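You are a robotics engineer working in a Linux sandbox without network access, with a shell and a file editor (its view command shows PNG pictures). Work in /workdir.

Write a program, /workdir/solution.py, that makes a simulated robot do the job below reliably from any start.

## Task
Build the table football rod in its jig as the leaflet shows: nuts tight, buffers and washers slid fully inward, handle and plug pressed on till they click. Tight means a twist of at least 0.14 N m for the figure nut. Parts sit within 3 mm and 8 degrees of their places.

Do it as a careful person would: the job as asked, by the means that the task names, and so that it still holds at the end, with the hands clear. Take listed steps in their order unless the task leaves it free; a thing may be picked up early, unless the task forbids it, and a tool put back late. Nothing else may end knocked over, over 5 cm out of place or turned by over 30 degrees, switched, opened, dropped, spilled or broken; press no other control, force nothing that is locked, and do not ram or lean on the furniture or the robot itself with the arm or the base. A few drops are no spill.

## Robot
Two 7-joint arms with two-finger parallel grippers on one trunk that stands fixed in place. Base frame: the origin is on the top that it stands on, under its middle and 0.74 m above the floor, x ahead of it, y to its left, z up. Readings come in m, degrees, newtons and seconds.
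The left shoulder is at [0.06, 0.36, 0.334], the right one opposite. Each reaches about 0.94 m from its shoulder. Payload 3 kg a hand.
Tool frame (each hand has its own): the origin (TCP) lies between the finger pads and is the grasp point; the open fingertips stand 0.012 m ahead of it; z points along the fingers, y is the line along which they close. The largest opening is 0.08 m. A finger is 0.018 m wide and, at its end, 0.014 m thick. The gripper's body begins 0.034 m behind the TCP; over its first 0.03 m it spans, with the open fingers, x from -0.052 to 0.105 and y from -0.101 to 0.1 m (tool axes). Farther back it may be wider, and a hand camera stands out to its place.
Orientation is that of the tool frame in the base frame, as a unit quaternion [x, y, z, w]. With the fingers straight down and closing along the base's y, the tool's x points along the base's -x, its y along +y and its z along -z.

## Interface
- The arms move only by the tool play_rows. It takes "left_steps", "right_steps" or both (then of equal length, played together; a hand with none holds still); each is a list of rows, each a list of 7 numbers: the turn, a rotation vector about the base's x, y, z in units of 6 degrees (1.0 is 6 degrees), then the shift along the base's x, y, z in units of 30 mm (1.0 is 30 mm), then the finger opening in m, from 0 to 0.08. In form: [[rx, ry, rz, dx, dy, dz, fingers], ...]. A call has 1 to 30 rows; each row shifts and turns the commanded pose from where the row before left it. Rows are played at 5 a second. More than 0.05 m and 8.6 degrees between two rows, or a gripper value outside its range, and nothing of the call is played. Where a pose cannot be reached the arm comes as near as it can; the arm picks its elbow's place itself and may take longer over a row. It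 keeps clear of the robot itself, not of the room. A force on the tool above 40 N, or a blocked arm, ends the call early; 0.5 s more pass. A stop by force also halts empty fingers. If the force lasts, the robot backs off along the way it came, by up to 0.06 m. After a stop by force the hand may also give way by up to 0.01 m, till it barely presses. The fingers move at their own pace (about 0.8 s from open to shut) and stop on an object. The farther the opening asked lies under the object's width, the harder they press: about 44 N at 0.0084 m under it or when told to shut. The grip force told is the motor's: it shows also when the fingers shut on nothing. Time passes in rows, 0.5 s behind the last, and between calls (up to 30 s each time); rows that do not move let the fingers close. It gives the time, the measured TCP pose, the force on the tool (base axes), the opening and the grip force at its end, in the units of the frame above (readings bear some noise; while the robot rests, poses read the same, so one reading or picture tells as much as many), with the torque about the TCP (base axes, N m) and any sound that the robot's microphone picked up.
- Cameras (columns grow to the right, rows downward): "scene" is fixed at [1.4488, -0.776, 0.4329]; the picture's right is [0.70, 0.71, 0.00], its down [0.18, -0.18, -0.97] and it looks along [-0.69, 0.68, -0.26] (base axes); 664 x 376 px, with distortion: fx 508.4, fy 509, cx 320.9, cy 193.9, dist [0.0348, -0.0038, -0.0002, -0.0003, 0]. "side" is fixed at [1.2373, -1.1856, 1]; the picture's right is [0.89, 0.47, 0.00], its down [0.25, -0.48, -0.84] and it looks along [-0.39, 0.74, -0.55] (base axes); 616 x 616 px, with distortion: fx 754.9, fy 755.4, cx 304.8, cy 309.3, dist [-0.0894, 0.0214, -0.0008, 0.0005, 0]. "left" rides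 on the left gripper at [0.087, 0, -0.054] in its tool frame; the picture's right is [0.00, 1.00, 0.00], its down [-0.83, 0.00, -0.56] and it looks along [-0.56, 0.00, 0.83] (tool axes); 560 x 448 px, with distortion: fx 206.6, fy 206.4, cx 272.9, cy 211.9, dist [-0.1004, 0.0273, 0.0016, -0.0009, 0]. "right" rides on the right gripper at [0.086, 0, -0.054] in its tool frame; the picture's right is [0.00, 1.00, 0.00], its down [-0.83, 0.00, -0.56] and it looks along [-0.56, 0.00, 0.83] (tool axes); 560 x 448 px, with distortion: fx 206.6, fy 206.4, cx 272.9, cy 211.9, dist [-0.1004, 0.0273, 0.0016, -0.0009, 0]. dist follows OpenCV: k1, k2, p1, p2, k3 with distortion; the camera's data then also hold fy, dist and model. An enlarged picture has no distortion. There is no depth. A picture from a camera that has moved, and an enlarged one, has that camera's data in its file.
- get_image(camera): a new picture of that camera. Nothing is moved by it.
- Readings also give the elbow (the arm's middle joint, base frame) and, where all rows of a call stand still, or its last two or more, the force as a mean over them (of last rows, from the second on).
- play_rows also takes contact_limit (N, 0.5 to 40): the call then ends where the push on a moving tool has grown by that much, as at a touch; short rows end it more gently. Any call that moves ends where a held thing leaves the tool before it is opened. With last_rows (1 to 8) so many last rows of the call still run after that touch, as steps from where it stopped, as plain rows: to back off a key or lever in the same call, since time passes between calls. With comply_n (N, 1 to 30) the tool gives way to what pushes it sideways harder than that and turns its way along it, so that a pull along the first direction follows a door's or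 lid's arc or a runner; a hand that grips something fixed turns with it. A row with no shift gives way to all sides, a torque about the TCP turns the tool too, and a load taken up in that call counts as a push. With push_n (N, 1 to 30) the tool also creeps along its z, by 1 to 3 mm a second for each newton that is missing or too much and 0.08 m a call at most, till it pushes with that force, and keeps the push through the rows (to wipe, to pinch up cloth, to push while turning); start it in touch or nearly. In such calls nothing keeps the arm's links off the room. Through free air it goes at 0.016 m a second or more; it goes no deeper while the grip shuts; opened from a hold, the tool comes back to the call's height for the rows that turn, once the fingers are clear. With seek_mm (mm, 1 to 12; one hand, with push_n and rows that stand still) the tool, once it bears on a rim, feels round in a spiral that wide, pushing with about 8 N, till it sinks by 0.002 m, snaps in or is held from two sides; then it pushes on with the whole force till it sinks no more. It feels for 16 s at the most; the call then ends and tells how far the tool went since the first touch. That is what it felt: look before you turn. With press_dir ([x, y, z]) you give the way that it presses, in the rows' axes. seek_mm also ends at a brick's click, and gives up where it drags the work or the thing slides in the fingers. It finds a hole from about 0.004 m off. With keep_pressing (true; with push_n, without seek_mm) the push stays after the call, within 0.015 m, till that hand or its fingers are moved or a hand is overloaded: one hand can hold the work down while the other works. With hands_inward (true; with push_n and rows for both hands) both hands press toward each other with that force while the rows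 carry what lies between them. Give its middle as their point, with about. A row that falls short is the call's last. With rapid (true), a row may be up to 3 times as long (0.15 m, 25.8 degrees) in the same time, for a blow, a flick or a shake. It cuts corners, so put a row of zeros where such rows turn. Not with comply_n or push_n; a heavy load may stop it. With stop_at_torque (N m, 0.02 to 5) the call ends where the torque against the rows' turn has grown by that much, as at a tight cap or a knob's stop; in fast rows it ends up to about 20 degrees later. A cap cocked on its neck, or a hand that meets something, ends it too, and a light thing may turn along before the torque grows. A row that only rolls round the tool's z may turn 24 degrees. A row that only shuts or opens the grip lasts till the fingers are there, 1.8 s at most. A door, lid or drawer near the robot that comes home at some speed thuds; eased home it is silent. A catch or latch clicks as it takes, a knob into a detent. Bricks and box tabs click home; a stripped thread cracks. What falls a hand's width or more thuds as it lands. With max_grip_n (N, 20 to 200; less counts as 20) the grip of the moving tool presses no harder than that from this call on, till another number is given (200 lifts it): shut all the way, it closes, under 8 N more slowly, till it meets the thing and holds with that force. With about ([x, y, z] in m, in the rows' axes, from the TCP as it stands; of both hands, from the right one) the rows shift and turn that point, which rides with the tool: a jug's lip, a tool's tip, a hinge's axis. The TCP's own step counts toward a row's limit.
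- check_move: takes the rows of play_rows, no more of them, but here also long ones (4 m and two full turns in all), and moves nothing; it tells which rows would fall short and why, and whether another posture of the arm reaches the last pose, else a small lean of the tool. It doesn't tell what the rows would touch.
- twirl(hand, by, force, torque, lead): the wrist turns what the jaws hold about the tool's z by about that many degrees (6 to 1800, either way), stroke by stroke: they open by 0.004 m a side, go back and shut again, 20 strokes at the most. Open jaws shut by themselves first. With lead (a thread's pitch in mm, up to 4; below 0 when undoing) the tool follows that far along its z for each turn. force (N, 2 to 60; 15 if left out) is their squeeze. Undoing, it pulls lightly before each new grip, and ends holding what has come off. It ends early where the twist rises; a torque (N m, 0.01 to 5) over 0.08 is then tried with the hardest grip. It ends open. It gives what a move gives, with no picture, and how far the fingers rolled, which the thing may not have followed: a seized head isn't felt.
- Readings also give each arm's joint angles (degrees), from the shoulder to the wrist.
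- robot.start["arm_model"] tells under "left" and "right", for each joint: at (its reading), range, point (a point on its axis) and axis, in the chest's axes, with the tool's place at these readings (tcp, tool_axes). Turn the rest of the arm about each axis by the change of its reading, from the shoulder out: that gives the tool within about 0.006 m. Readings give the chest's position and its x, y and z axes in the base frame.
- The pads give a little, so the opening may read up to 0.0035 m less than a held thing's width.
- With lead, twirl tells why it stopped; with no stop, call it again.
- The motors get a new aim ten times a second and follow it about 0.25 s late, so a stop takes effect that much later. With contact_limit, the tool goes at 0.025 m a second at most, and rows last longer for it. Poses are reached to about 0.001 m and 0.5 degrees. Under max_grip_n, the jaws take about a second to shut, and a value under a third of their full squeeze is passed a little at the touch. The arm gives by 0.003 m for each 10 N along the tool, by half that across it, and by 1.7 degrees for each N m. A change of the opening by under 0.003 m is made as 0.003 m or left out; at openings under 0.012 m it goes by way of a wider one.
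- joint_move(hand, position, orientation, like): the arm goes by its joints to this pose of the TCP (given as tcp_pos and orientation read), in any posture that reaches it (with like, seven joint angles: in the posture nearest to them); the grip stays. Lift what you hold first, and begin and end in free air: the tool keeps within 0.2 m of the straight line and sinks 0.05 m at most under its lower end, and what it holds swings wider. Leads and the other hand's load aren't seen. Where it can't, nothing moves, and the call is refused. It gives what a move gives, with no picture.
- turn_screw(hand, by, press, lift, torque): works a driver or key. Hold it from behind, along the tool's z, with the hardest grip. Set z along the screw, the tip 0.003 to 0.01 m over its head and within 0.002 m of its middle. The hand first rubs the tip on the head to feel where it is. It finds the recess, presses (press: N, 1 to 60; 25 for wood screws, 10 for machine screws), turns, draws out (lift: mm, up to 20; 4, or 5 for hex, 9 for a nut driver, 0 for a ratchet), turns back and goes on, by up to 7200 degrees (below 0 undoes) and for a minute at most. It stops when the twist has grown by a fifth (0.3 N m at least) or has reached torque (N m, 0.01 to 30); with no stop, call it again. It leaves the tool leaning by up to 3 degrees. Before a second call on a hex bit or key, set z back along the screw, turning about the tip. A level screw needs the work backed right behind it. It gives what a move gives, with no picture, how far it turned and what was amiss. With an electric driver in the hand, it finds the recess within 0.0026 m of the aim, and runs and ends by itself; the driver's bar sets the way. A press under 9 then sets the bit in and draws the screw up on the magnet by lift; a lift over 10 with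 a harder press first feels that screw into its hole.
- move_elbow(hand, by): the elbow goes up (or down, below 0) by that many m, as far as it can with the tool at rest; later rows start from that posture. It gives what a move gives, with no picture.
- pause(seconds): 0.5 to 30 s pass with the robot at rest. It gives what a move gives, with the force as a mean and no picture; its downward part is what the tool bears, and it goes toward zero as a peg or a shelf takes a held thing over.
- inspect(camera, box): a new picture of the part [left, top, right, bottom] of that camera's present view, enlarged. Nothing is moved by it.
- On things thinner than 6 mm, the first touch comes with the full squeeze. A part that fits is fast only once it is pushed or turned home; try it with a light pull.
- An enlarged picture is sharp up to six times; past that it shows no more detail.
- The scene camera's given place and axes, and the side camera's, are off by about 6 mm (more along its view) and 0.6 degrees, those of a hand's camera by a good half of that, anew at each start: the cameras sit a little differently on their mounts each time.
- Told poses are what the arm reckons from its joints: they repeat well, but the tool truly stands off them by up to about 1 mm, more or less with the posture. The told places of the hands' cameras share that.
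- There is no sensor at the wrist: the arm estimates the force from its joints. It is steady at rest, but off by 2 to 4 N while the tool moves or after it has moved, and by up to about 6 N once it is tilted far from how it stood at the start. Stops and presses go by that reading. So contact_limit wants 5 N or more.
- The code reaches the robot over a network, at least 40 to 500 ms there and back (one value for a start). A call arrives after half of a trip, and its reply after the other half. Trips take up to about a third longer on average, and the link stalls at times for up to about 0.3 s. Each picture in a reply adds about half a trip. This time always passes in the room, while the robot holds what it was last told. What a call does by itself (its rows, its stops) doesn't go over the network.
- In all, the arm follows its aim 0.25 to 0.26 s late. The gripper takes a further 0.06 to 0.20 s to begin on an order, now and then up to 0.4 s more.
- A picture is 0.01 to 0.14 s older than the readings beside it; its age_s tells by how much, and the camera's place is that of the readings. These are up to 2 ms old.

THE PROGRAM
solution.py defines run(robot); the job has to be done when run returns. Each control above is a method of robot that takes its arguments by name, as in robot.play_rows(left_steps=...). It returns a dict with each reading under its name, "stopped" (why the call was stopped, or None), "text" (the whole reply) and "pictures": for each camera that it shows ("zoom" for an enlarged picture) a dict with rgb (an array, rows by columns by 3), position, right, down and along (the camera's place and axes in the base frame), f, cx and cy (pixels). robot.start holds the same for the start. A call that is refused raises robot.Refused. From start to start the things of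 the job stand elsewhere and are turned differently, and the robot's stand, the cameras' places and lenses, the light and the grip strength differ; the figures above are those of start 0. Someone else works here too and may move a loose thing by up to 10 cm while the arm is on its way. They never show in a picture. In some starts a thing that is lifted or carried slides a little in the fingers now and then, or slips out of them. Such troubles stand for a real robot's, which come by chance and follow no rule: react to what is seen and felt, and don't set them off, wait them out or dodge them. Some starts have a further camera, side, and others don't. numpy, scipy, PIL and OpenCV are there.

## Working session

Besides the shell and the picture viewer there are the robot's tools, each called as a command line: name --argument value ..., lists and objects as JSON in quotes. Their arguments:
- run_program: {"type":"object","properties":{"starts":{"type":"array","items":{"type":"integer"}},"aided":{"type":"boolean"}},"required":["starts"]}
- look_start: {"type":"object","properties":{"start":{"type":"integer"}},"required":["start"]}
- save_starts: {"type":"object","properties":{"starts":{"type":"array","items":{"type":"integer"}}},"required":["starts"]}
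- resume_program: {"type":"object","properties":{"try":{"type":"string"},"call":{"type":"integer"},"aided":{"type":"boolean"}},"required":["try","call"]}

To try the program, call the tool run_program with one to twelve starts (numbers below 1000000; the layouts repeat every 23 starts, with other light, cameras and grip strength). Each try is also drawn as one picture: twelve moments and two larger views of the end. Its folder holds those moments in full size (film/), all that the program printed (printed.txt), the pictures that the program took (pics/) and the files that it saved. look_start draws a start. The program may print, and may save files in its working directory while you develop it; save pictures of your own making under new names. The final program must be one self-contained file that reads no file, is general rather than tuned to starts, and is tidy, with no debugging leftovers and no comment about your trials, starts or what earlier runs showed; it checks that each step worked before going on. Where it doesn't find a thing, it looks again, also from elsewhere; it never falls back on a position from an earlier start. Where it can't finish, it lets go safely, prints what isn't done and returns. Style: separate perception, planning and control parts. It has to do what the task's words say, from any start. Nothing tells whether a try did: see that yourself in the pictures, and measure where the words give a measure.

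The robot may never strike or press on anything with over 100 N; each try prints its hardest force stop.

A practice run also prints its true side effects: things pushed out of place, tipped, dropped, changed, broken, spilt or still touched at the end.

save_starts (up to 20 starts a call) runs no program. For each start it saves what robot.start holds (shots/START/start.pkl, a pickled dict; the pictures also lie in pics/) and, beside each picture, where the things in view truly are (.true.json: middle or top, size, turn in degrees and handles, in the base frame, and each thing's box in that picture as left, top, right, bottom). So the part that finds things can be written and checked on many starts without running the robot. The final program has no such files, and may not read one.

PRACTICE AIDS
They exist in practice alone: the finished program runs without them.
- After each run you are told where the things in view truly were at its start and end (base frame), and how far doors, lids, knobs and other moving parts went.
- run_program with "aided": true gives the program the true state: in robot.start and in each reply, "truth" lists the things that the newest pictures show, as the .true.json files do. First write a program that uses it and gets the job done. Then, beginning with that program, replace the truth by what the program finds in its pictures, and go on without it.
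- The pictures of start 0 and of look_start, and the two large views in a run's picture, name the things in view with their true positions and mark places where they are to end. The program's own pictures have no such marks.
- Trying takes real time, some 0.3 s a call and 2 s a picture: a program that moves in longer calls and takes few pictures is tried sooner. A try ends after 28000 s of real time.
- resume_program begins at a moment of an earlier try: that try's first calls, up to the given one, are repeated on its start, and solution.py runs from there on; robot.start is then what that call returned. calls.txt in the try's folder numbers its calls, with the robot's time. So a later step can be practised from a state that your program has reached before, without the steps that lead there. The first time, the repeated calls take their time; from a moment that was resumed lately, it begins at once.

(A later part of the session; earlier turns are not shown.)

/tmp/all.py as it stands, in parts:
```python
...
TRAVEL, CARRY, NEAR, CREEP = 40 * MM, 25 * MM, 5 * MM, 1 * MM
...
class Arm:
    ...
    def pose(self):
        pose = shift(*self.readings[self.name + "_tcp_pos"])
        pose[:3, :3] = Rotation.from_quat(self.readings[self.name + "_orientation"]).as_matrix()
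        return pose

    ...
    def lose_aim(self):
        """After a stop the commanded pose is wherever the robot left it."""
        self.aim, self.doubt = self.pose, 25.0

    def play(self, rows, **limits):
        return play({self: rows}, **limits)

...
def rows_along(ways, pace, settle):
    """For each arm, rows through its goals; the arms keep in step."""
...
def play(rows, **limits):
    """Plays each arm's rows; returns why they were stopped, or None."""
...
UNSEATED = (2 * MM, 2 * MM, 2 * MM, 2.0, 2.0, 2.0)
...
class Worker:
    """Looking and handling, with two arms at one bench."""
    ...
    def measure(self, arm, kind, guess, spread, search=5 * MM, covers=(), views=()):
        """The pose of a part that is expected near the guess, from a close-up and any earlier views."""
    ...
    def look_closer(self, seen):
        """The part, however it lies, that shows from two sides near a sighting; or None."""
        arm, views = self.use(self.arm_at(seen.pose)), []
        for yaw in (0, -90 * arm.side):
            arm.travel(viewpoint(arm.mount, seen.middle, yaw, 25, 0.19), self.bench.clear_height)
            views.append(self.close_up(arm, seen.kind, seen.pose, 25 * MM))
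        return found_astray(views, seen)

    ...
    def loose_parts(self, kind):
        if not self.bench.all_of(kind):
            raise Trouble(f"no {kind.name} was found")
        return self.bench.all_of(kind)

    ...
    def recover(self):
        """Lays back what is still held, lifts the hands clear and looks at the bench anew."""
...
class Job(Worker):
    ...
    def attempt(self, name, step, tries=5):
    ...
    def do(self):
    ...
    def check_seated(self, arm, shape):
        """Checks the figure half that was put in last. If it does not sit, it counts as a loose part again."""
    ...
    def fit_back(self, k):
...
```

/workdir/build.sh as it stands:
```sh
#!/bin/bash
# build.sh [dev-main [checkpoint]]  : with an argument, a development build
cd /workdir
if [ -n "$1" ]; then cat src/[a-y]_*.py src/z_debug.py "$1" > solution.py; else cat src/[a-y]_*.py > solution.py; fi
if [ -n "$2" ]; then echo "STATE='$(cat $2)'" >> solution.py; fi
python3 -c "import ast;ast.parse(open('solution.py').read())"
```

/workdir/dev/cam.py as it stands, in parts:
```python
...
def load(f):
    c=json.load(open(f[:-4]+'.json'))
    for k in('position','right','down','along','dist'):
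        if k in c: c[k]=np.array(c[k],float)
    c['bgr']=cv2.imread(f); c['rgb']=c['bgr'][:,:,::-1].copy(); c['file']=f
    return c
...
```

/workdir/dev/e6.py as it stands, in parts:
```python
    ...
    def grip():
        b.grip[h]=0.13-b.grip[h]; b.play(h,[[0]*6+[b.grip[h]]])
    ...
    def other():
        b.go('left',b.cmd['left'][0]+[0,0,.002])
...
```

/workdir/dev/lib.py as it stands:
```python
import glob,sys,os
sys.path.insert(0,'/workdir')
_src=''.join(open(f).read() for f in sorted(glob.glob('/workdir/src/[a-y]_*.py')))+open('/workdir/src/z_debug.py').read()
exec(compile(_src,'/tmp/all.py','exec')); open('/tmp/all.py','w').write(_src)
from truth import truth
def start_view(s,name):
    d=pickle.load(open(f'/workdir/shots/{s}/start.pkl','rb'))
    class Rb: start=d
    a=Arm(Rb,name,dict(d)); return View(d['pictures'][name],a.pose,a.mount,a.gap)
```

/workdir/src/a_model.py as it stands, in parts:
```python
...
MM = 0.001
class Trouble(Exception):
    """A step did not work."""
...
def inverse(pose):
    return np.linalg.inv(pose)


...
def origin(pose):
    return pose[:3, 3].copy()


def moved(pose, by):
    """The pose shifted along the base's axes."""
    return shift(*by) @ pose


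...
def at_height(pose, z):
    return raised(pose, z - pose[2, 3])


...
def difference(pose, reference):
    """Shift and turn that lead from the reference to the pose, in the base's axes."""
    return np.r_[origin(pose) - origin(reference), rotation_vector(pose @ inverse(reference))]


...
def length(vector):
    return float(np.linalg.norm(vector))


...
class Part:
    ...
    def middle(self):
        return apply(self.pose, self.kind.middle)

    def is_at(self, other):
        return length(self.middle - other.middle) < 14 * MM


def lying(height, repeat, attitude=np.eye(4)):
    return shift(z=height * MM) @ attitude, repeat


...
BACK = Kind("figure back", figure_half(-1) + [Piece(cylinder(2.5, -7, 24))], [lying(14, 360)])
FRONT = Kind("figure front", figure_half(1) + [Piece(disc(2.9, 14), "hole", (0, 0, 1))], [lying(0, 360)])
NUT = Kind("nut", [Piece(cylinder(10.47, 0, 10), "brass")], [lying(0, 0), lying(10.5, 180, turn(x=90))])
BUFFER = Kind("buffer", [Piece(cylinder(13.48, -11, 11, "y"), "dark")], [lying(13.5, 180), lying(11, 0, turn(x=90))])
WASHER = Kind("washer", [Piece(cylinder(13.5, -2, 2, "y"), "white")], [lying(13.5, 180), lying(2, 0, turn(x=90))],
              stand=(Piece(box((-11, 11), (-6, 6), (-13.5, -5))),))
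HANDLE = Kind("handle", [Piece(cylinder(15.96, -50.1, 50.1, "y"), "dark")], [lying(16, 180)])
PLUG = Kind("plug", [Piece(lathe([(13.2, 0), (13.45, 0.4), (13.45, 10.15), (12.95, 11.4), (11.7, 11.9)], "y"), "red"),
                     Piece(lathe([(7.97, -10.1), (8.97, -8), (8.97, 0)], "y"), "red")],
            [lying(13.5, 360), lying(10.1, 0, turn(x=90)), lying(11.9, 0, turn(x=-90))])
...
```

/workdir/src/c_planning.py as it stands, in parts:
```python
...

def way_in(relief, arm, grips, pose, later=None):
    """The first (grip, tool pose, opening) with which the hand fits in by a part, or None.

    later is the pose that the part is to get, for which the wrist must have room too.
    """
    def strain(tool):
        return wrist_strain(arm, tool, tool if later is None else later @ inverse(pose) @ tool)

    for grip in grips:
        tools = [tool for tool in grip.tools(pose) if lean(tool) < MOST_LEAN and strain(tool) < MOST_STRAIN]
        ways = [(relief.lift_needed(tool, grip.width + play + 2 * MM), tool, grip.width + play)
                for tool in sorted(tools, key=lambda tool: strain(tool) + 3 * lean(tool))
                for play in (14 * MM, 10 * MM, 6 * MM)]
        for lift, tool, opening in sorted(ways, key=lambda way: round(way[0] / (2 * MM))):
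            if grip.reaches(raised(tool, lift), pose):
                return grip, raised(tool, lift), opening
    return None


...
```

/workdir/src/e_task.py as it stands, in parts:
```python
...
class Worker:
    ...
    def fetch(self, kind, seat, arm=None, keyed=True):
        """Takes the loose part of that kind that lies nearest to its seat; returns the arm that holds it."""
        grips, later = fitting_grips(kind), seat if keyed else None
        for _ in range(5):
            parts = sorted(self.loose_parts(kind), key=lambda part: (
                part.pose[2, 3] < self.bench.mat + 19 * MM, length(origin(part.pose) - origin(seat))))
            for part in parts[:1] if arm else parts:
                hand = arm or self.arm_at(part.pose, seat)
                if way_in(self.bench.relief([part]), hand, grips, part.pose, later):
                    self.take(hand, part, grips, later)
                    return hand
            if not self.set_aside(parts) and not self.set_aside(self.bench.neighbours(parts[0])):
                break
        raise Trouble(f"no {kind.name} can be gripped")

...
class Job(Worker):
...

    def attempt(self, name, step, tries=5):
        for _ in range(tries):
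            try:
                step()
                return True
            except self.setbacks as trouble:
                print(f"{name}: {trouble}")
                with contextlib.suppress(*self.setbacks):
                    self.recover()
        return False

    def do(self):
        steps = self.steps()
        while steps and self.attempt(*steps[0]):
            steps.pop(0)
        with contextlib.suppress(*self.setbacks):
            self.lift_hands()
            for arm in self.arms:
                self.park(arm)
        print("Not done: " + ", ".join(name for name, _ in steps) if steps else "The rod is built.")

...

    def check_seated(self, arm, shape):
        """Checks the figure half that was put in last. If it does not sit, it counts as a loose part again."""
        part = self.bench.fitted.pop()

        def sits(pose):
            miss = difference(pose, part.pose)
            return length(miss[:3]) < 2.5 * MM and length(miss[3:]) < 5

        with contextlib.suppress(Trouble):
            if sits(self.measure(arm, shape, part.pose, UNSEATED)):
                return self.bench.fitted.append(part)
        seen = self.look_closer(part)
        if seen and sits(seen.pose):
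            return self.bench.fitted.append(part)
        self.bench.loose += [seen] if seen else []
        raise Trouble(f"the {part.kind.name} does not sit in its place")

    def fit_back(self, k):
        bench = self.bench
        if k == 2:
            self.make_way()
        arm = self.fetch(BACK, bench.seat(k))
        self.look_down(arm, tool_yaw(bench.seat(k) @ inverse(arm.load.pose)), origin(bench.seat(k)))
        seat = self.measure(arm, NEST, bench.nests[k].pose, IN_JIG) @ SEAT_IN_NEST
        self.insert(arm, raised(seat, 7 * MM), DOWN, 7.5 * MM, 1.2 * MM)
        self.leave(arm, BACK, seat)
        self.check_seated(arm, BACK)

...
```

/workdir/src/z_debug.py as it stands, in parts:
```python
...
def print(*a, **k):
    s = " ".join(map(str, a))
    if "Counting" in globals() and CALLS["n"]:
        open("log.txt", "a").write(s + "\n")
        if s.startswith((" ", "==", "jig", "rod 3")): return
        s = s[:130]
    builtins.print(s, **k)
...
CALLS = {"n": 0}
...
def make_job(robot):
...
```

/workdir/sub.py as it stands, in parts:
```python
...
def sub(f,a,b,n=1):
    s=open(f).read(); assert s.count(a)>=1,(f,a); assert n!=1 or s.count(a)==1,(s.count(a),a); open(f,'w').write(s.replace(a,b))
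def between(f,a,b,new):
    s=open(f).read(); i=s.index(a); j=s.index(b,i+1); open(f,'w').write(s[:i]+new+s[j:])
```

```bash
cd /workdir && cat > /tmp/e1.py <<'EOF'
from sub import *
sub(T, '''            parts = sorted(self.loose_parts(kind), key=lambda part: (
                part.pose[2, 3] < self.bench.mat + 19 * MM, length(origin(part.pose) - origin(seat))))
            for part in parts[:1] if arm else parts:
''', '''            parts = in_turn(self.bench, self.loose_parts(kind), seat)[:1 if arm else None]
            for part in parts:
''')
sub(T, '''"""Takes the loose part of that kind that lies nearest to its seat; returns the arm that holds it."""''',
 '''"""Takes a loose part of that kind for the seat; returns the arm that holds it."""''')
sub(C, '''def way_in(relief''', '''def in_turn(bench, parts, seat):
    """The parts in the order to fetch them: first any that lie on top of something, then the nearest."""
    return sorted(parts, key=lambda part: (part.middle[2] < bench.mat + 19 * MM, length(part.middle - origin(seat))))


def way_in(relief''')
between(T, '''    def check_seated(''', '''    def fit_back(''', '''    def check_seated(self, arm, shape):
        """Checks the figure half that was put in last. If it does not sit, it counts as a loose part again."""
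        part, seen = self.bench.fitted.pop(), None
        with contextlib.suppress(Trouble):
            seen = Part(part.kind, self.measure(arm, shape, part.pose, UNSEATED))
        if not part.is_seated_as(seen):
            seen = self.look_closer(part)
        if not part.is_seated_as(seen):
            self.bench.loose += [seen] if seen else []
            raise Trouble(f"the {part.kind.name} does not sit in its place")
        self.bench.fitted.append(part)

''')
sub(A, '''        return length(self.middle - other.middle) < 14 * MM
''', '''        return length(self.middle - other.middle) < 14 * MM

    def is_seated_as(self, other):
        miss = np.full(6, np.inf) if other is None else difference(other.pose, self.pose)
        return length(miss[:3]) < 2.5 * MM and length(miss[3:]) < 5
''')
between(T, '''    def attempt(self''', '''    def do(self)''', '''    def attempt(self, name, step, tries=5):
        """Does a step; after a setback it is done anew, unless its part has been put on already."""
        before = self.progress
        for _ in range(tries):
            try:
                step()
                return True
            except self.setbacks as trouble:
                print(f"{name}: {trouble}")
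                with contextlib.suppress(*self.setbacks):
                    self.recover()
                if self.progress > before:
                    return True
        return False

    @property
    def progress(self):
        return len(self.bench.fitted) if self.bench else 0

''')
EOF
cat sub.py; python3 /tmp/e1.py && cat > dev/inject.py <<'EOF'
def run(robot):
    job = make_job(robot)
    rng = np.random.default_rng(int(abs(origin(job.left.mount)[0]) * 1e7) + CALLS["n"])
    P = {BACK: .25, FRONT: .25, NUT: .1, BUFFER: .4, WASHER: .5, HANDLE: .3, PLUG: .5}
    _fetch = Worker.fetch; done = set()
    def fetch(self, kind, seat, arm=None, keyed=True):
        arm = _fetch(self, kind, seat, arm, keyed)
        key = len(self.bench.fitted)
        if key in done or rng.uniform() > P[kind]: return arm
        done.add(key)
        h = self.bench.clear_height
        goal = seat @ inverse(arm.load.pose) if keyed else moved(arm.aim, origin(seat) - origin(arm.aim))
        rows = rows_along({arm: [at_height(arm.aim, h)]}, CARRY, 0)[arm]; n = len(rows)
        rows += rows_along({arm: [at_height(goal, h)]}, CARRY, 0)[arm]
        k = max(0, min(len(rows) - 1, n + int(np.floor(rng.uniform(-.05, .08) / CARRY))))
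        rows = rows[:k + 3]
        for r in rows[k:]: r[6] = arm.load.grip.width + 8 * MM
        arm.play(rows + [[0] * 6 + [rows[-1][6]]] * 4); arm.lose_aim(); arm.opening = rows[-1][6]
        raise Trouble("DROP")
    Worker.fetch = fetch
    job.do()
EOF
./build.sh dev/inject.py && python3 dev/p1.py 20 | tail -3
```

```text
A,B,C,D,T,Z=['/workdir/src/'+n for n in('a_model.py','b_perception.py','c_planning.py','d_control.py','e_task.py','z_debug.py')]
def sub(f,a,b,n=1):
    s=open(f).read(); assert s.count(a)>=1,(f,a); assert n!=1 or s.count(a)==1,(s.count(a),a); open(f,'w').write(s.replace(a,b))
def between(f,a,b,new):
    s=open(f).read(); i=s.index(a); j=s.index(b,i+1); open(f,'w').write(s[:i]+new+s[j:])
40 0.1s |; L14; out[-38.  14.]; L14; L14
41 0.3s move g1 s0 z13 [485. 397. -89.]->[488. 400.  90.]; move g1 s0 z13 [530. 249.  80.]->[528. 264.   0.]; |; L14; L14; L14
42 0.3s move g1 s0 z13 [492. 243. 178.]->[536. 216.   0.]; move g1 s0 z13 [510. 341.  62.]->[512. 360.  45.]; |; L14; L14; L14
```

run_program --starts '[111,112,113,114,115,116,117,118,119,120,121,122]' --aided true

```text
start 111: the program ran to its end; ended at 1646 s after 751 calls; force stops 0; side effects: none; picture: runs/041_start111/film.png
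truly, at the start (base frame, m): figure back middle [0.62, -0.225, 0.028], turned 90.0 degrees; figure front middle [0.507, 0.297, 0.016], turned 63.0 degrees; figure back middle [0.62, -0.155, 0.028], turned 90.0 degrees; figure front middle [0.641, 0.281, 0.016], turned 60.0 degrees; figure back middle [0.62, -0.085, 0.028], turned 90.0 degrees; figure front middle [0.404, 0.268, 0.016], turned -170.0 degrees; football rod middle [0.361, 0.065, 0.035], turned 180.0 degrees; rod buffer middle [0.651, -0.315, 0.022], turned 180.0 degrees; rod washer middle [0.578, -0.315, 0.022], turned 0.0 degrees; rod buffer middle [0.581, 0.445, 0.022], turned 180.0 degrees; rod washer middle [0.578, 0.375, 0.022], turned 0.0 degrees; figure nut middle [0.66, 0.01, 0.014], turned 90.0 degrees; figure nut middle [0.66, 0.06, 0.014], turned 90.0 degrees; figure nut middle [0.66, 0.11, 0.014], turned 90.0 degrees; rod handle middle [0.651, 0.43, 0.025], turned 180.0 degrees; handle plug middle [0.596, 0.081, 0.022], turned -124.0 degrees
truly, at the end (base frame, m): figure back middle [0.472, 0.144, 0.06], turned 90.0 degrees; figure front middle [0.473, -0.156, 0.062], turned 90.0 degrees; figure back middle [0.473, -0.156, 0.06], turned 90.0 degrees; figure front middle [0.472, -0.005, 0.062], turned 90.0 degrees; figure back middle [0.472, -0.006, 0.06], turned 90.0 degrees; figure front middle [0.472, 0.145, 0.062], turned 90.0 degrees; football rod middle [0.455, 0.048, 0.055], turned -180.0 degrees; rod buffer middle [0.455, -0.185, 0.054], turned -178.0 degrees; rod washer middle [0.455, -0.198, 0.054], turned 2.0 degrees; rod buffer middle [0.454, 0.174, 0.054], turned -180.0 degrees; rod washer middle [0.454, 0.187, 0.054], turned 0.0 degrees; figure nut middle [0.455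, -0.156, 0.074], turned 107.0 degrees; figure nut middle [0.455, -0.006, 0.074], turned 61.0 degrees; figure nut middle [0.454, 0.144, 0.074], turned 64.0 degrees; rod handle middle [0.454, 0.353, 0.055], turned -180.0 degrees; handle plug middle [0.453, 0.405, 0.055], turned 0.0 degrees
== finding the jig (call 0 t 0.0 v0 fit0)
figure back 3: DROP
figure front 2: DROP
nut 1: DROP
right washer: DROP
plug: DROP
The rod is built.

start 112: the program ran to its end; ended at 1370 s after 563 calls; force stops 0; side effects: none; picture: runs/041_start112/film.png
truly, at the start (base frame, m): figure back middle [0.62, -0.225, 0.028], turned 90.0 degrees; figure front middle [0.62, 0.165, 0.016], turned 90.0 degrees; figure back middle [0.62, -0.155, 0.028], turned 90.0 degrees; figure front middle [0.625, 0.287, 0.016], turned 42.0 degrees; figure back middle [0.62, -0.085, 0.028], turned 90.0 degrees; figure front middle [0.418, 0.316, 0.016], turned -114.0 degrees; football rod middle [0.361, 0.065, 0.035], turned 180.0 degrees; rod buffer middle [0.651, -0.315, 0.022], turned 180.0 degrees; rod washer middle [0.578, -0.315, 0.022], turned 0.0 degrees; rod buffer middle [0.581, 0.445, 0.022], turned 180.0 degrees; rod washer middle [0.578, 0.375, 0.022], turned 0.0 degrees; figure nut middle [0.66, 0.01, 0.014], turned 90.0 degrees; figure nut middle [0.66, 0.06, 0.014], turned 90.0 degrees; figure nut middle [0.66, 0.11, 0.014], turned 90.0 degrees; rod handle middle [0.651, 0.43, 0.025], turned 180.0 degrees; handle plug middle [0.596, 0.081, 0.022], turned -124.0 degrees
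truly, at the end (base frame, m): figure back middle [0.472, 0.144, 0.06], turned 90.0 degrees; figure front middle [0.472, -0.157, 0.062], turned 89.0 degrees; figure back middle [0.472, -0.156, 0.06], turned 90.0 degrees; figure front middle [0.472, -0.006, 0.062], turned 90.0 degrees; figure back middle [0.472, -0.006, 0.06], turned 90.0 degrees; figure front middle [0.472, 0.144, 0.062], turned 90.0 degrees; football rod middle [0.455, 0.048, 0.055], turned 180.0 degrees; rod buffer middle [0.454, -0.185, 0.054], turned -180.0 degrees; rod washer middle [0.454, -0.198, 0.054], turned 0.0 degrees; rod buffer middle [0.455, 0.175, 0.054], turned 180.0 degrees; rod washer middle [0.455, 0.188, 0.054], turned 0.0 degrees; figure nut middle [0.454, -0.156, 0.074], turned 63.0 degrees; figure nut middle [0.455, -0.006, 0.074], turned 63.0 degrees; figure nut middle [0.455, 0.144, 0.074], turned 16.0 degrees; rod handle middle [0.455, 0.354, 0.055], turned -180.0 degrees; handle plug middle [0.455, 0.405, 0.055], turned -180.0 degrees
== finding the jig (call 0 t 0.0 v0 fit0)
left washer: DROP
The rod is built.

start 113: the program ran to its end; ended at 1416 s after 530 calls; force stops 0; side effects: none; picture: runs/041_start113/film.png
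truly, at the start (base frame, m): figure back middle [0.619, -0.225, 0.028], turned 90.0 degrees; figure front middle [0.615, 0.339, 0.016], turned -86.0 degrees; figure back middle [0.619, -0.155, 0.028], turned 90.0 degrees; figure front middle [0.62, 0.23, 0.016], turned 90.0 degrees; figure back middle [0.619, -0.085, 0.028], turned 90.0 degrees; figure front middle [0.479, 0.27, 0.016], turned 144.0 degrees; football rod middle [0.361, 0.065, 0.035], turned 180.0 degrees; rod buffer middle [0.651, -0.315, 0.022], turned 180.0 degrees; rod washer middle [0.578, -0.315, 0.022], turned 0.0 degrees; rod buffer middle [0.581, 0.445, 0.022], turned 180.0 degrees; rod washer middle [0.579, 0.375, 0.022], turned 0.0 degrees; figure nut middle [0.66, 0.01, 0.014], turned 90.0 degrees; figure nut middle [0.66, 0.06, 0.014], turned 90.0 degrees; figure nut middle [0.66, 0.11, 0.014], turned 90.0 degrees; rod handle middle [0.651, 0.43, 0.025], turned 180.0 degrees; handle plug middle [0.596, 0.081, 0.022], turned -124.0 degrees
truly, at the end (base frame, m): figure back middle [0.473, 0.144, 0.06], turned 90.0 degrees; figure front middle [0.473, 0.145, 0.062], turned 90.0 degrees; figure back middle [0.472, -0.156, 0.06], turned 90.0 degrees; figure front middle [0.471, -0.156, 0.062], turned 91.0 degrees; figure back middle [0.472, -0.006, 0.06], turned 90.0 degrees; figure front middle [0.472, -0.006, 0.062], turned 90.0 degrees; football rod middle [0.455, 0.048, 0.055], turned 180.0 degrees; rod buffer middle [0.454, -0.186, 0.054], turned 180.0 degrees; rod washer middle [0.454, -0.199, 0.054], turned 0.0 degrees; rod buffer middle [0.455, 0.174, 0.054], turned 180.0 degrees; rod washer middle [0.455, 0.187, 0.054], turned 0.0 degrees; figure nut middle [0.455, -0.156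, 0.074], turned 73.0 degrees; figure nut middle [0.455, -0.006, 0.074], turned 67.0 degrees; figure nut middle [0.455, 0.144, 0.074], turned 23.0 degrees; rod handle middle [0.456, 0.353, 0.055], turned -180.0 degrees; handle plug middle [0.456, 0.404, 0.054], turned -180.0 degrees
== finding the jig (call 0 t 0.0 v0 fit0)
The rod is built.

start 114: the program ran to its end; ended at 2163 s after 939 calls; force stops 0; side effects: none; picture: runs/041_start114/film.png
truly, at the start (base frame, m): figure back middle [0.62, -0.225, 0.028], turned 90.0 degrees; figure front middle [0.432, 0.336, 0.016], turned -27.0 degrees; figure back middle [0.62, -0.155, 0.028], turned 90.0 degrees; figure front middle [0.617, 0.228, 0.016], turned -68.0 degrees; figure back middle [0.62, -0.085, 0.028], turned 90.0 degrees; figure front middle [0.502, 0.282, 0.016], turned 177.0 degrees; football rod middle [0.361, 0.065, 0.035], turned 180.0 degrees; rod buffer middle [0.651, -0.315, 0.022], turned 180.0 degrees; rod washer middle [0.578, -0.315, 0.022], turned 0.0 degrees; rod buffer middle [0.581, 0.445, 0.022], turned 180.0 degrees; rod washer middle [0.578, 0.375, 0.022], turned 0.0 degrees; figure nut middle [0.66, 0.01, 0.014], turned 90.0 degrees; figure nut middle [0.66, 0.06, 0.014], turned 90.0 degrees; figure nut middle [0.66, 0.11, 0.014], turned 90.0 degrees; rod handle middle [0.651, 0.43, 0.025], turned 180.0 degrees; handle plug middle [0.596, 0.081, 0.022], turned -124.0 degrees
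truly, at the end (base frame, m): figure back middle [0.472, -0.156, 0.06], turned 90.0 degrees; figure front middle [0.472, 0.144, 0.062], turned 90.0 degrees; figure back middle [0.472, 0.144, 0.06], turned 90.0 degrees; figure front middle [0.472, -0.005, 0.062], turned 90.0 degrees; figure back middle [0.472, -0.006, 0.06], turned 90.0 degrees; figure front middle [0.472, -0.156, 0.062], turned 90.0 degrees; football rod middle [0.455, 0.048, 0.055], turned -180.0 degrees; rod buffer middle [0.455, -0.185, 0.054], turned -180.0 degrees; rod washer middle [0.455, -0.198, 0.054], turned 0.0 degrees; rod buffer middle [0.454, 0.175, 0.054], turned -180.0 degrees; rod washer middle [0.454, 0.188, 0.054], turned 0.0 degrees; figure nut middle [0.455, -0.156, 0.074], turned 62.0 degrees; figure nut middle [0.455, -0.006, 0.074], turned 64.0 degrees; figure nut middle [0.454, 0.144, 0.074], turned 19.0 degrees; rod handle middle [0.454, 0.354, 0.055], turned -180.0 degrees; handle plug middle [0.565, 0.144, 0.022], turned 65.0 degrees
== finding the jig (call 0 t 0.0 v0 fit0)
figure back 1: the figure back is not where it was expected
figure back 2: DROP
figure back 3: DROP
figure front 1: DROP
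right washer: DROP
left washer: DROP
handle: DROP
plug: DROP
plug: the plug does not show in the fingers as it should
plug: the plug does not show in the fingers as it should
plug: the plug does not show in the fingers as it should
plug: the plug does not show in the fingers as it should
Not done: plug, pressing the plug in, checking the right rings, checking the left rings

start 115: the program ran to its end; ended at 302 s after 256 calls; force stops 0; side effects: none; picture: runs/041_start115/film.png
truly, at the start (base frame, m): figure back middle [0.62, -0.225, 0.028], turned 90.0 degrees; figure front middle [0.644, 0.301, 0.016], turned -94.0 degrees; figure back middle [0.62, -0.155, 0.028], turned 90.0 degrees; figure front middle [0.609, 0.199, 0.016], turned -155.0 degrees; figure back middle [0.62, -0.085, 0.028], turned 90.0 degrees; figure front middle [0.434, 0.351, 0.016], turned -113.0 degrees; football rod middle [0.361, 0.065, 0.035], turned 180.0 degrees; rod buffer middle [0.651, -0.315, 0.022], turned 180.0 degrees; rod washer middle [0.578, -0.315, 0.022], turned 0.0 degrees; rod buffer middle [0.581, 0.445, 0.022], turned 180.0 degrees; rod washer middle [0.578, 0.375, 0.022], turned 0.0 degrees; figure nut middle [0.66, 0.01, 0.014], turned 90.0 degrees; figure nut middle [0.66, 0.06, 0.014], turned 90.0 degrees; figure nut middle [0.66, 0.11, 0.014], turned 90.0 degrees; rod handle middle [0.651, 0.43, 0.025], turned 180.0 degrees; handle plug middle [0.596, 0.081, 0.022], turned -124.0 degrees
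truly, at the end (base frame, m): figure back middle [0.62, -0.225, 0.028], turned 90.0 degrees; figure front middle [0.644, 0.301, 0.016], turned -94.0 degrees; figure back middle [0.588, -0.155, 0.029], turned 90.0 degrees; figure front middle [0.609, 0.199, 0.016], turned -155.0 degrees; figure back middle [0.62, -0.085, 0.028], turned 90.0 degrees; figure front middle [0.434, 0.351, 0.016], turned -113.0 degrees; football rod middle [0.361, 0.065, 0.035], turned 180.0 degrees; rod buffer middle [0.651, -0.315, 0.022], turned 180.0 degrees; rod washer middle [0.578, -0.315, 0.022], turned 0.0 degrees; rod buffer middle [0.581, 0.445, 0.022], turned 180.0 degrees; rod washer middle [0.578, 0.375, 0.022], turned 0.0 degrees; figure nut middle [0.66, 0.01, 0.014], turned 90.0 degrees; figure nut middle [0.66, 0.06, 0.014], turned 90.0 degrees; figure nut middle [0.66, 0.11, 0.014], turned 90.0 degrees; rod handle middle [0.651, 0.43, 0.025], turned 180.0 degrees; handle plug middle [0.596, 0.081, 0.022], turned -124.0 degrees
== finding the jig (call 0 t 0.0 v0 fit0)
figure back 1: DROP
figure back 1: the figure back is not where it was expected
figure back 1: the figure back is not where it was expected
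figure back 1: the figure back is not where it was expected
figure back 1: the figure back is not where it was expected
Not done: figure back 1, figure back 2, figure back 3, rod, figure front 1, figure front 2, figure front 3, nut 1, tightening nut

start 116: the program ran to its end; ended at 1524 s after 606 calls; force stops 0; side effects: none; picture: runs/041_start116/film.png
truly, at the start (base frame, m): figure back middle [0.62, -0.225, 0.028], turned 90.0 degrees; figure front middle [0.62, 0.165, 0.016], turned 90.0 degrees; figure back middle [0.62, -0.155, 0.028], turned 90.0 degrees; figure front middle [0.551, 0.253, 0.016], turned -86.0 degrees; figure back middle [0.62, -0.085, 0.028], turned 90.0 degrees; figure front middle [0.489, 0.356, 0.016], turned 101.0 degrees; football rod middle [0.361, 0.065, 0.035], turned 180.0 degrees; rod buffer middle [0.651, -0.315, 0.022], turned 180.0 degrees; rod washer middle [0.578, -0.315, 0.022], turned 0.0 degrees; rod buffer middle [0.581, 0.445, 0.022], turned 180.0 degrees; rod washer middle [0.578, 0.375, 0.022], turned 0.0 degrees; figure nut middle [0.66, 0.01, 0.014], turned 90.0 degrees; figure nut middle [0.66, 0.06, 0.014], turned 90.0 degrees; figure nut middle [0.66, 0.11, 0.014], turned 90.0 degrees; rod handle middle [0.651, 0.43, 0.025], turned 180.0 degrees; handle plug middle [0.596, 0.081, 0.022], turned -124.0 degrees
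truly, at the end (base frame, m): figure back middle [0.473, 0.145, 0.06], turned 90.0 degrees; figure front middle [0.471, -0.155, 0.062], turned 90.0 degrees; figure back middle [0.472, -0.155, 0.06], turned 90.0 degrees; figure front middle [0.472, -0.006, 0.062], turned 90.0 degrees; figure back middle [0.472, -0.005, 0.06], turned 90.0 degrees; figure front middle [0.472, 0.145, 0.062], turned 90.0 degrees; football rod middle [0.455, 0.049, 0.055], turned 180.0 degrees; rod buffer middle [0.454, -0.186, 0.054], turned 180.0 degrees; rod washer middle [0.454, -0.199, 0.054], turned 0.0 degrees; rod buffer middle [0.455, 0.177, 0.054], turned 180.0 degrees; rod washer middle [0.469, 0.369, 0.023], turned -180.0 degrees; figure nut middle [0.454, -0.155, 0.074], turned 60.0 degrees; figure nut middle [0.455, -0.005, 0.074], turned 62.0 degrees; figure nut middle [0.455, 0.145, 0.074], turned 14.0 degrees; rod handle middle [0.651, 0.43, 0.025], turned 180.0 degrees; handle plug middle [0.595, 0.081, 0.022], turned -151.0 degrees
== finding the jig (call 0 t 0.0 v0 fit0)
figure front 3: DROP
right buffer: DROP
left washer: DROP
left washer: no washer can be gripped
left washer: no washer can be gripped
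left washer: no washer can be gripped
left washer: no washer can be gripped
Not done: left washer, sliding the left washer in, handle, pressing the handle on, plug, pressing the plug in, checking the right

start 117: the program ran to its end; ended at 1581 s after 660 calls; force stops 0; side effects: none; picture: runs/041_start117/film.png
truly, at the start (base frame, m): figure back middle [0.619, -0.225, 0.028], turned 90.0 degrees; figure front middle [0.393, 0.295, 0.016], turned 11.0 degrees; figure back middle [0.619, -0.155, 0.028], turned 90.0 degrees; figure front middle [0.658, 0.286, 0.016], turned 139.0 degrees; figure back middle [0.619, -0.085, 0.028], turned 90.0 degrees; figure front middle [0.517, 0.287, 0.016], turned 8.0 degrees; football rod middle [0.361, 0.065, 0.035], turned 180.0 degrees; rod buffer middle [0.651, -0.315, 0.022], turned 180.0 degrees; rod washer middle [0.578, -0.315, 0.022], turned 0.0 degrees; rod buffer middle [0.581, 0.445, 0.022], turned 180.0 degrees; rod washer middle [0.579, 0.375, 0.022], turned 0.0 degrees; figure nut middle [0.66, 0.01, 0.014], turned 90.0 degrees; figure nut middle [0.66, 0.06, 0.014], turned 90.0 degrees; figure nut middle [0.66, 0.11, 0.014], turned 90.0 degrees; rod handle middle [0.651, 0.43, 0.025], turned 180.0 degrees; handle plug middle [0.596, 0.081, 0.022], turned -124.0 degrees
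truly, at the end (base frame, m): figure back middle [0.472, 0.144, 0.06], turned 90.0 degrees; figure front middle [0.471, 0.144, 0.062], turned 90.0 degrees; figure back middle [0.472, -0.156, 0.06], turned 90.0 degrees; figure front middle [0.472, -0.006, 0.062], turned 90.0 degrees; figure back middle [0.472, -0.006, 0.06], turned 90.0 degrees; figure front middle [0.472, -0.156, 0.062], turned 90.0 degrees; football rod middle [0.455, 0.048, 0.055], turned -180.0 degrees; rod buffer middle [0.455, -0.186, 0.054], turned -180.0 degrees; rod washer middle [0.455, -0.199, 0.054], turned 0.0 degrees; rod buffer middle [0.454, 0.175, 0.054], turned 0.0 degrees; rod washer middle [0.454, 0.189, 0.054], turned 0.0 degrees; figure nut middle [0.455, -0.156, 0.074], turned 62.0 degrees; figure nut middle [0.455, -0.006, 0.074], turned 65.0 degrees; figure nut middle [0.454, 0.144, 0.074], turned 30.0 degrees; rod handle middle [0.454, 0.353, 0.055], turned -179.0 degrees; handle plug middle [0.454, 0.405, 0.054], turned -180.0 degrees
== finding the jig (call 0 t 0.0 v0 fit0)
tightening nut 2: the nut does not get tight
left buffer: DROP
handle: DROP
The rod is built.

start 118: the program ran to its end; ended at 1866 s after 774 calls; force stops 0; side effects: none; picture: runs/041_start118/film.png
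truly, at the start (base frame, m): figure back middle [0.619, -0.225, 0.028], turned 90.0 degrees; figure front middle [0.444, 0.245, 0.016], turned -67.0 degrees; figure back middle [0.619, -0.155, 0.028], turned 90.0 degrees; figure front middle [0.619, 0.199, 0.016], turned 67.0 degrees; figure back middle [0.619, -0.085, 0.028], turned 90.0 degrees; figure front middle [0.63, 0.303, 0.016], turned -87.0 degrees; football rod middle [0.361, 0.065, 0.035], turned 180.0 degrees; rod buffer middle [0.651, -0.315, 0.022], turned 180.0 degrees; rod washer middle [0.578, -0.315, 0.022], turned 0.0 degrees; rod buffer middle [0.581, 0.445, 0.022], turned 180.0 degrees; rod washer middle [0.579, 0.375, 0.022], turned 0.0 degrees; figure nut middle [0.66, 0.01, 0.014], turned 90.0 degrees; figure nut middle [0.66, 0.06, 0.014], turned 90.0 degrees; figure nut middle [0.66, 0.11, 0.014], turned 90.0 degrees; rod handle middle [0.651, 0.43, 0.025], turned 180.0 degrees; handle plug middle [0.596, 0.081, 0.022], turned -124.0 degrees
truly, at the end (base frame, m): figure back middle [0.473, 0.144, 0.06], turned 90.0 degrees; figure front middle [0.472, 0.145, 0.062], turned 90.0 degrees; figure back middle [0.472, -0.156, 0.06], turned 90.0 degrees; figure front middle [0.471, -0.156, 0.062], turned 90.0 degrees; figure back middle [0.472, -0.006, 0.06], turned 90.0 degrees; figure front middle [0.472, -0.006, 0.062], turned 90.0 degrees; football rod middle [0.455, 0.048, 0.055], turned 0.0 degrees; rod buffer middle [0.454, -0.186, 0.054], turned 180.0 degrees; rod washer middle [0.454, -0.199, 0.054], turned 0.0 degrees; rod buffer middle [0.456, 0.174, 0.054], turned 180.0 degrees; rod washer middle [0.456, 0.187, 0.054], turned 0.0 degrees; figure nut middle [0.454, -0.156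, 0.074], turned 61.0 degrees; figure nut middle [0.455, -0.006, 0.074], turned 65.0 degrees; figure nut middle [0.455, 0.144, 0.074], turned 18.0 degrees; rod handle middle [0.456, 0.353, 0.055], turned 0.0 degrees; handle plug middle [0.457, 0.405, 0.054], turned 180.0 degrees
== finding the jig (call 0 t 0.0 v0 fit0)
figure front 2: DROP
left buffer: DROP
right washer: DROP
handle: DROP
The rod is built.

start 119: the program ran to its end; ended at 890 s after 492 calls; force stops 0; side effects: none; picture: runs/041_start119/film.png
truly, at the start (base frame, m): figure back middle [0.619, -0.225, 0.028], turned 90.0 degrees; figure front middle [0.419, 0.224, 0.016], turned 83.0 degrees; figure back middle [0.619, -0.155, 0.028], turned 90.0 degrees; figure front middle [0.428, 0.318, 0.016], turned -73.0 degrees; figure back middle [0.619, -0.085, 0.028], turned 90.0 degrees; figure front middle [0.574, 0.271, 0.016], turned 167.0 degrees; football rod middle [0.361, 0.065, 0.035], turned 180.0 degrees; rod buffer middle [0.651, -0.315, 0.022], turned 180.0 degrees; rod washer middle [0.578, -0.315, 0.022], turned 0.0 degrees; rod buffer middle [0.581, 0.445, 0.022], turned 180.0 degrees; rod washer middle [0.579, 0.375, 0.022], turned 0.0 degrees; figure nut middle [0.66, 0.01, 0.014], turned 90.0 degrees; figure nut middle [0.66, 0.06, 0.014], turned 90.0 degrees; figure nut middle [0.66, 0.11, 0.014], turned 90.0 degrees; rod handle middle [0.651, 0.43, 0.025], turned 180.0 degrees; handle plug middle [0.596, 0.081, 0.022], turned -124.0 degrees
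truly, at the end (base frame, m): figure back middle [0.473, 0.145, 0.06], turned 90.0 degrees; figure front middle [0.609, 0.112, 0.016], turned -127.0 degrees; figure back middle [0.473, -0.155, 0.06], turned 90.0 degrees; figure front middle [0.474, -0.004, 0.062], turned 90.0 degrees; figure back middle [0.473, -0.005, 0.06], turned 90.0 degrees; figure front middle [0.473, -0.155, 0.062], turned 90.0 degrees; football rod middle [0.456, 0.05, 0.055], turned -180.0 degrees; rod buffer middle [0.651, -0.315, 0.022], turned 180.0 degrees; rod washer middle [0.578, -0.315, 0.022], turned 0.0 degrees; rod buffer middle [0.581, 0.445, 0.022], turned 180.0 degrees; rod washer middle [0.579, 0.375, 0.022], turned 0.0 degrees; figure nut middle [0.66, 0.01, 0.014], turned 90.0 degrees; figure nut middle [0.66, 0.06, 0.014], turned 90.0 degrees; figure nut middle [0.66, 0.11, 0.014], turned 90.0 degrees; rod handle middle [0.651, 0.43, 0.025], turned 180.0 degrees; handle plug middle [0.596, 0.081, 0.022], turned -130.0 degrees
== finding the jig (call 0 t 0.0 v0 fit0)
figure back 3: a move was stopped: stopped in row 9 (right hand): the held thing left the tool; the commanded pose is now the meas
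figure front 1: DROP
figure front 1: the figure front is not where it was expected
figure front 3: the figure front is not where it was expected
figure front 3: the figure front is not where it was expected
figure front 3: the figure front is not where it was expected
figure front 3: the figure front has swung too far in the fingers
figure front 3: the figure front is not where it was expected
Not done: figure front 3, nut 1, tightening nut 1, nut 2, tightening nut 2, nut 3, tightening nut 3, right buffer, sliding the rig

start 120: the program ran to its end; ended at 2665 s after 1340 calls; force stops 0; side effects: fr washer1 on the floor; picture: runs/041_start120/film.png
truly, at the start (base frame, m): figure back middle [0.619, -0.225, 0.028], turned 90.0 degrees; figure front middle [0.629, 0.154, 0.016], turned -88.0 degrees; figure back middle [0.619, -0.155, 0.028], turned 90.0 degrees; figure front middle [0.622, 0.216, 0.016], turned -92.0 degrees; figure back middle [0.619, -0.085, 0.028], turned 90.0 degrees; figure front middle [0.517, 0.313, 0.016], turned -165.0 degrees; football rod middle [0.361, 0.065, 0.035], turned 180.0 degrees; rod buffer middle [0.651, -0.315, 0.022], turned 180.0 degrees; rod washer middle [0.578, -0.315, 0.022], turned 0.0 degrees; rod buffer middle [0.581, 0.445, 0.022], turned 180.0 degrees; rod washer middle [0.579, 0.375, 0.022], turned 0.0 degrees; figure nut middle [0.66, 0.01, 0.014], turned 90.0 degrees; figure nut middle [0.66, 0.06, 0.014], turned 90.0 degrees; figure nut middle [0.66, 0.11, 0.014], turned 90.0 degrees; rod handle middle [0.651, 0.43, 0.025], turned 180.0 degrees; handle plug middle [0.596, 0.081, 0.022], turned -124.0 degrees
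truly, at the end (base frame, m): figure back middle [0.472, 0.144, 0.06], turned 90.0 degrees; figure front middle [0.473, -0.155, 0.062], turned 90.0 degrees; figure back middle [0.472, -0.156, 0.06], turned 90.0 degrees; figure front middle [0.472, -0.005, 0.062], turned 90.0 degrees; figure back middle [0.472, -0.006, 0.06], turned 90.0 degrees; figure front middle [0.471, 0.144, 0.062], turned 90.0 degrees; football rod middle [0.455, 0.048, 0.055], turned -180.0 degrees; rod buffer middle [0.455, -0.186, 0.054], turned -180.0 degrees; rod washer middle [0.455, -0.199, 0.054], turned -180.0 degrees; rod buffer middle [0.454, 0.175, 0.054], turned 0.0 degrees; rod washer middle [-0.105, 0.684, -0.738], turned -145.0 degrees; figure nut middle [0.455, -0.156, 0.074], turned 68.0 degrees; figure nut middle [0.455, -0.006, 0.074], turned 66.0 degrees; figure nut middle [0.454, 0.144, 0.074], turned 22.0 degrees; rod handle middle [0.632, 0.328, 0.025], turned -45.0 degrees; handle plug middle [0.595, 0.081, 0.022], turned -152.0 degrees
== finding the jig (call 0 t 0.0 v0 fit0)
figure back 1: DROP
figure front 3: DROP
left buffer: DROP
left buffer: the buffer is not where it was expected
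right washer: DROP
left washer: DROP
left washer: no washer was found
left washer: no washer was found
left washer: no washer was found
left washer: no washer was found
Not done: left washer, sliding the left washer in, handle, pressing the handle on, plug, pressing the plug in, checking the right

start 121: the program ran to its end; ended at 1509 s after 620 calls; force stops 0; side effects: none; picture: runs/041_start121/film.png
truly, at the start (base frame, m): figure back middle [0.62, -0.225, 0.028], turned 90.0 degrees; figure front middle [0.62, 0.165, 0.016], turned 90.0 degrees; figure back middle [0.62, -0.155, 0.028], turned 90.0 degrees; figure front middle [0.619, 0.298, 0.016], turned 37.0 degrees; figure back middle [0.62, -0.085, 0.028], turned 90.0 degrees; figure front middle [0.47, 0.262, 0.016], turned 154.0 degrees; football rod middle [0.361, 0.065, 0.035], turned 180.0 degrees; rod buffer middle [0.651, -0.315, 0.022], turned 180.0 degrees; rod washer middle [0.578, -0.315, 0.022], turned 0.0 degrees; rod buffer middle [0.581, 0.445, 0.022], turned 180.0 degrees; rod washer middle [0.578, 0.375, 0.022], turned 0.0 degrees; figure nut middle [0.66, 0.01, 0.014], turned 90.0 degrees; figure nut middle [0.66, 0.06, 0.014], turned 90.0 degrees; figure nut middle [0.66, 0.11, 0.014], turned 90.0 degrees; rod handle middle [0.651, 0.43, 0.025], turned 180.0 degrees; handle plug middle [0.596, 0.081, 0.022], turned -124.0 degrees
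truly, at the end (base frame, m): figure back middle [0.472, 0.144, 0.06], turned 90.0 degrees; figure front middle [0.473, -0.155, 0.062], turned 90.0 degrees; figure back middle [0.473, -0.155, 0.06], turned 90.0 degrees; figure front middle [0.472, 0.144, 0.062], turned 90.0 degrees; figure back middle [0.472, -0.005, 0.06], turned 91.0 degrees; figure front middle [0.472, -0.005, 0.062], turned 91.0 degrees; football rod middle [0.455, 0.05, 0.055], turned -180.0 degrees; rod buffer middle [0.456, -0.185, 0.054], turned -180.0 degrees; rod washer middle [0.456, -0.198, 0.054], turned 0.0 degrees; rod buffer middle [0.454, 0.176, 0.054], turned -180.0 degrees; rod washer middle [0.579, 0.362, 0.017], turned 71.0 degrees; figure nut middle [0.455, -0.155, 0.074], turned 130.0 degrees; figure nut middle [0.455, -0.005, 0.074], turned 63.0 degrees; figure nut middle [0.454, 0.144, 0.074], turned 19.0 degrees; rod handle middle [0.651, 0.43, 0.025], turned 180.0 degrees; handle plug middle [0.595, 0.081, 0.022], turned -151.0 degrees
== finding the jig (call 0 t 0.0 v0 fit0)
nut 1: a move was stopped: stopped in row 7 (right hand): the held thing left the tool; the commanded pose is now the measured one
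left washer: DROP
left washer: the washer is not where it was expected
left washer: the washer is not where it was expected
left washer: the washer is not where it was expected
left washer: the washer is not where it was expected
Not done: left washer, sliding the left washer in, handle, pressing the handle on, plug, pressing the plug in, checking the right

start 122: the program ran to its end; ended at 1857 s after 897 calls; force stops 0; side effects: none; picture: runs/041_start122/film.png
truly, at the start (base frame, m): figure back middle [0.62, -0.225, 0.028], turned 90.0 degrees; figure front middle [0.45, 0.374, 0.016], turned -176.0 degrees; figure back middle [0.62, -0.155, 0.028], turned 90.0 degrees; figure front middle [0.658, 0.184, 0.016], turned 71.0 degrees; figure back middle [0.62, -0.085, 0.028], turned 90.0 degrees; figure front middle [0.659, 0.283, 0.016], turned 133.0 degrees; football rod middle [0.361, 0.065, 0.035], turned 180.0 degrees; rod buffer middle [0.651, -0.315, 0.022], turned 180.0 degrees; rod washer middle [0.578, -0.315, 0.022], turned 0.0 degrees; rod buffer middle [0.581, 0.445, 0.022], turned 180.0 degrees; rod washer middle [0.578, 0.375, 0.022], turned 0.0 degrees; figure nut middle [0.66, 0.01, 0.014], turned 90.0 degrees; figure nut middle [0.66, 0.06, 0.014], turned 90.0 degrees; figure nut middle [0.66, 0.11, 0.014], turned 90.0 degrees; rod handle middle [0.651, 0.43, 0.025], turned 180.0 degrees; handle plug middle [0.596, 0.081, 0.022], turned -124.0 degrees
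truly, at the end (base frame, m): figure back middle [0.472, 0.144, 0.06], turned 90.0 degrees; figure front middle [0.472, 0.145, 0.062], turned 89.0 degrees; figure back middle [0.473, -0.156, 0.06], turned 90.0 degrees; figure front middle [0.473, -0.156, 0.062], turned 90.0 degrees; figure back middle [0.473, -0.006, 0.06], turned 90.0 degrees; figure front middle [0.472, -0.005, 0.062], turned 90.0 degrees; football rod middle [0.455, 0.048, 0.055], turned -180.0 degrees; rod buffer middle [0.455, -0.186, 0.054], turned -180.0 degrees; rod washer middle [0.455, -0.199, 0.054], turned -180.0 degrees; rod buffer middle [0.455, 0.175, 0.054], turned -180.0 degrees; rod washer middle [0.455, 0.188, 0.054], turned 0.0 degrees; figure nut middle [0.455, -0.156, 0.074], turned 60.0 degrees; figure nut middle [0.455, -0.006, 0.074], turned 63.0 degrees; figure nut middle [0.455, 0.144, 0.074], turned 63.0 degrees; rod handle middle [0.455, 0.354, 0.055], turned -180.0 degrees; handle plug middle [0.455, 0.405, 0.055], turned -179.0 degrees
== finding the jig (call 0 t 0.0 v0 fit0)
figure back 1: DROP
figure back 1: the figure back is not where it was expected
figure back 1: the figure back is not where it was expected
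figure front 1: DROP
nut 1: DROP
right buffer: DROP
right washer: DROP
plug: DROP
plug: the plug is not where it was expected
The rod is built.
```

```bash
cd /workdir && cat dev/views.py | head -30; grep -n "DROP" -A26 runs/041_start115/log.txt | cut -c1-220 | head -60
```

```text
# views.py run cols width names... : montage of saved views / fits into m.png
import sys; sys.path.insert(0,'/workdir/dev')
from lib import *
R=sorted(glob.glob('/workdir/runs/'+sys.argv[1].replace('_','_start')+('' if '_' in sys.argv[1] else '*')))[0]; cols,w=int(sys.argv[2]),int(sys.argv[3]); h=w*4//5; ims=[]
for n in sys.argv[4:]:
    f=sorted(glob.glob(f'{R}/{n}*'))[0]
    im=load_view(f).rgb[:,:,::-1] if f.endswith('pkl') else cv2.imread(f)
    im=cv2.resize(im,(w,h),interpolation=cv2.INTER_AREA if im.shape[1]>w else cv2.INTER_CUBIC); cv2.putText(im,n,(4,h-6),0,.45,(0,255,255),1); ims.append(im)
ims+=[ims[0]*0]*(-len(ims)%cols)
cv2.imwrite('/workdir/m.png',np.vstack([np.hstack(ims[i:i+cols]) for i in range(0,len(ims),cols)]))
8:figure back 1: DROP
9-   Traceback (most recent call last):
10-     File "solution.py", line 1586, in attempt
11-       step()
12-       ~~~~^^
13-     File "solution.py", line 1638, in fit_back
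14-       arm = self.fetch(BACK, bench.seat(k))
15-     File "solution.py", line 2025, in fetch
16:       raise Trouble("DROP")
17:   <run_path>.Trouble: DROP
18-   
19-  candidate washer [314.83 242.04] -> None 0.02 fit 33
20-  candidate washer [701.01 482.9 ] -> None 0.01 fit 34
21-jig [456.07  -5.07  41.3    0.     0.    -0.02]
22-  rod 361.2,344.2,0; e back 566.8,-154.4,-1; e back 602.8,-224.7,-0; e back 602.9,-84.4,-0; nut 661.1,60.9,-0; nut 661.1,10.8,-0; buffer 652.0,-314.7,0; washer 579.3,-314.8,0;  front 450.1,344.2,157;  front 661.2,300.
23-figure back 1: the figure back is not where it was expected
24-   Traceback (most recent call last):
25-     File "solution.py", line 1294, in measure_lying
26-       return self.measure(arm, kind, guess, lying_spread(kind), 8 * MM)
27-              ~~~~~~~~~~~~^^^^^^^^^^^^^^^^^^^^^^^^^^^^^^^^^^^^^^^^^^^^^^
28-     File "solution.py", line 1974, in g
29-       r = f(self, *a, **k); print("   " + fmt(self, r, *a)); return r
30-     File "solution.py", line 1290, in measure
31-       raise Trouble(f"the {kind.name} is not where it was expected")
32-   <run_path>.Trouble: the figure back is not where it was expected
33-   
34-  candidate figure front [593.58  83.43] -> None 0.03 fit 47
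35-  candidate washer [314.83  48.87] -> None 0.01 fit 62
36-jig [456.07  -5.07  41.3    0.     0.    -0.02]
37-  rod 361.0,344.6,0; e back 566.1,-154.5,-1; e back 602.3,-224.8,-0; e back 602.3,-84.5,-0; nut 660.5,60.8,-0; nut 660.5,10.6,0; buffer 651.4,-314.8,0; washer 578.7,-314.9,0;  front 450.0,344.6,157;  front 661.1,300.5
38-figure back 1: the figure back is not where it was expected
39-   Traceback (most recent call last):
40-     File "solution.py", line 1294, in measure_lying
41-       return self.measure(arm, kind, guess, lying_spread(kind), 8 * MM)
42-              ~~~~~~~~~~~~^^^^^^^^^^^^^^^^^^^^^^^^^^^^^^^^^^^^^^^^^^^^^^
43-     File "solution.py", line 1974, in g
```

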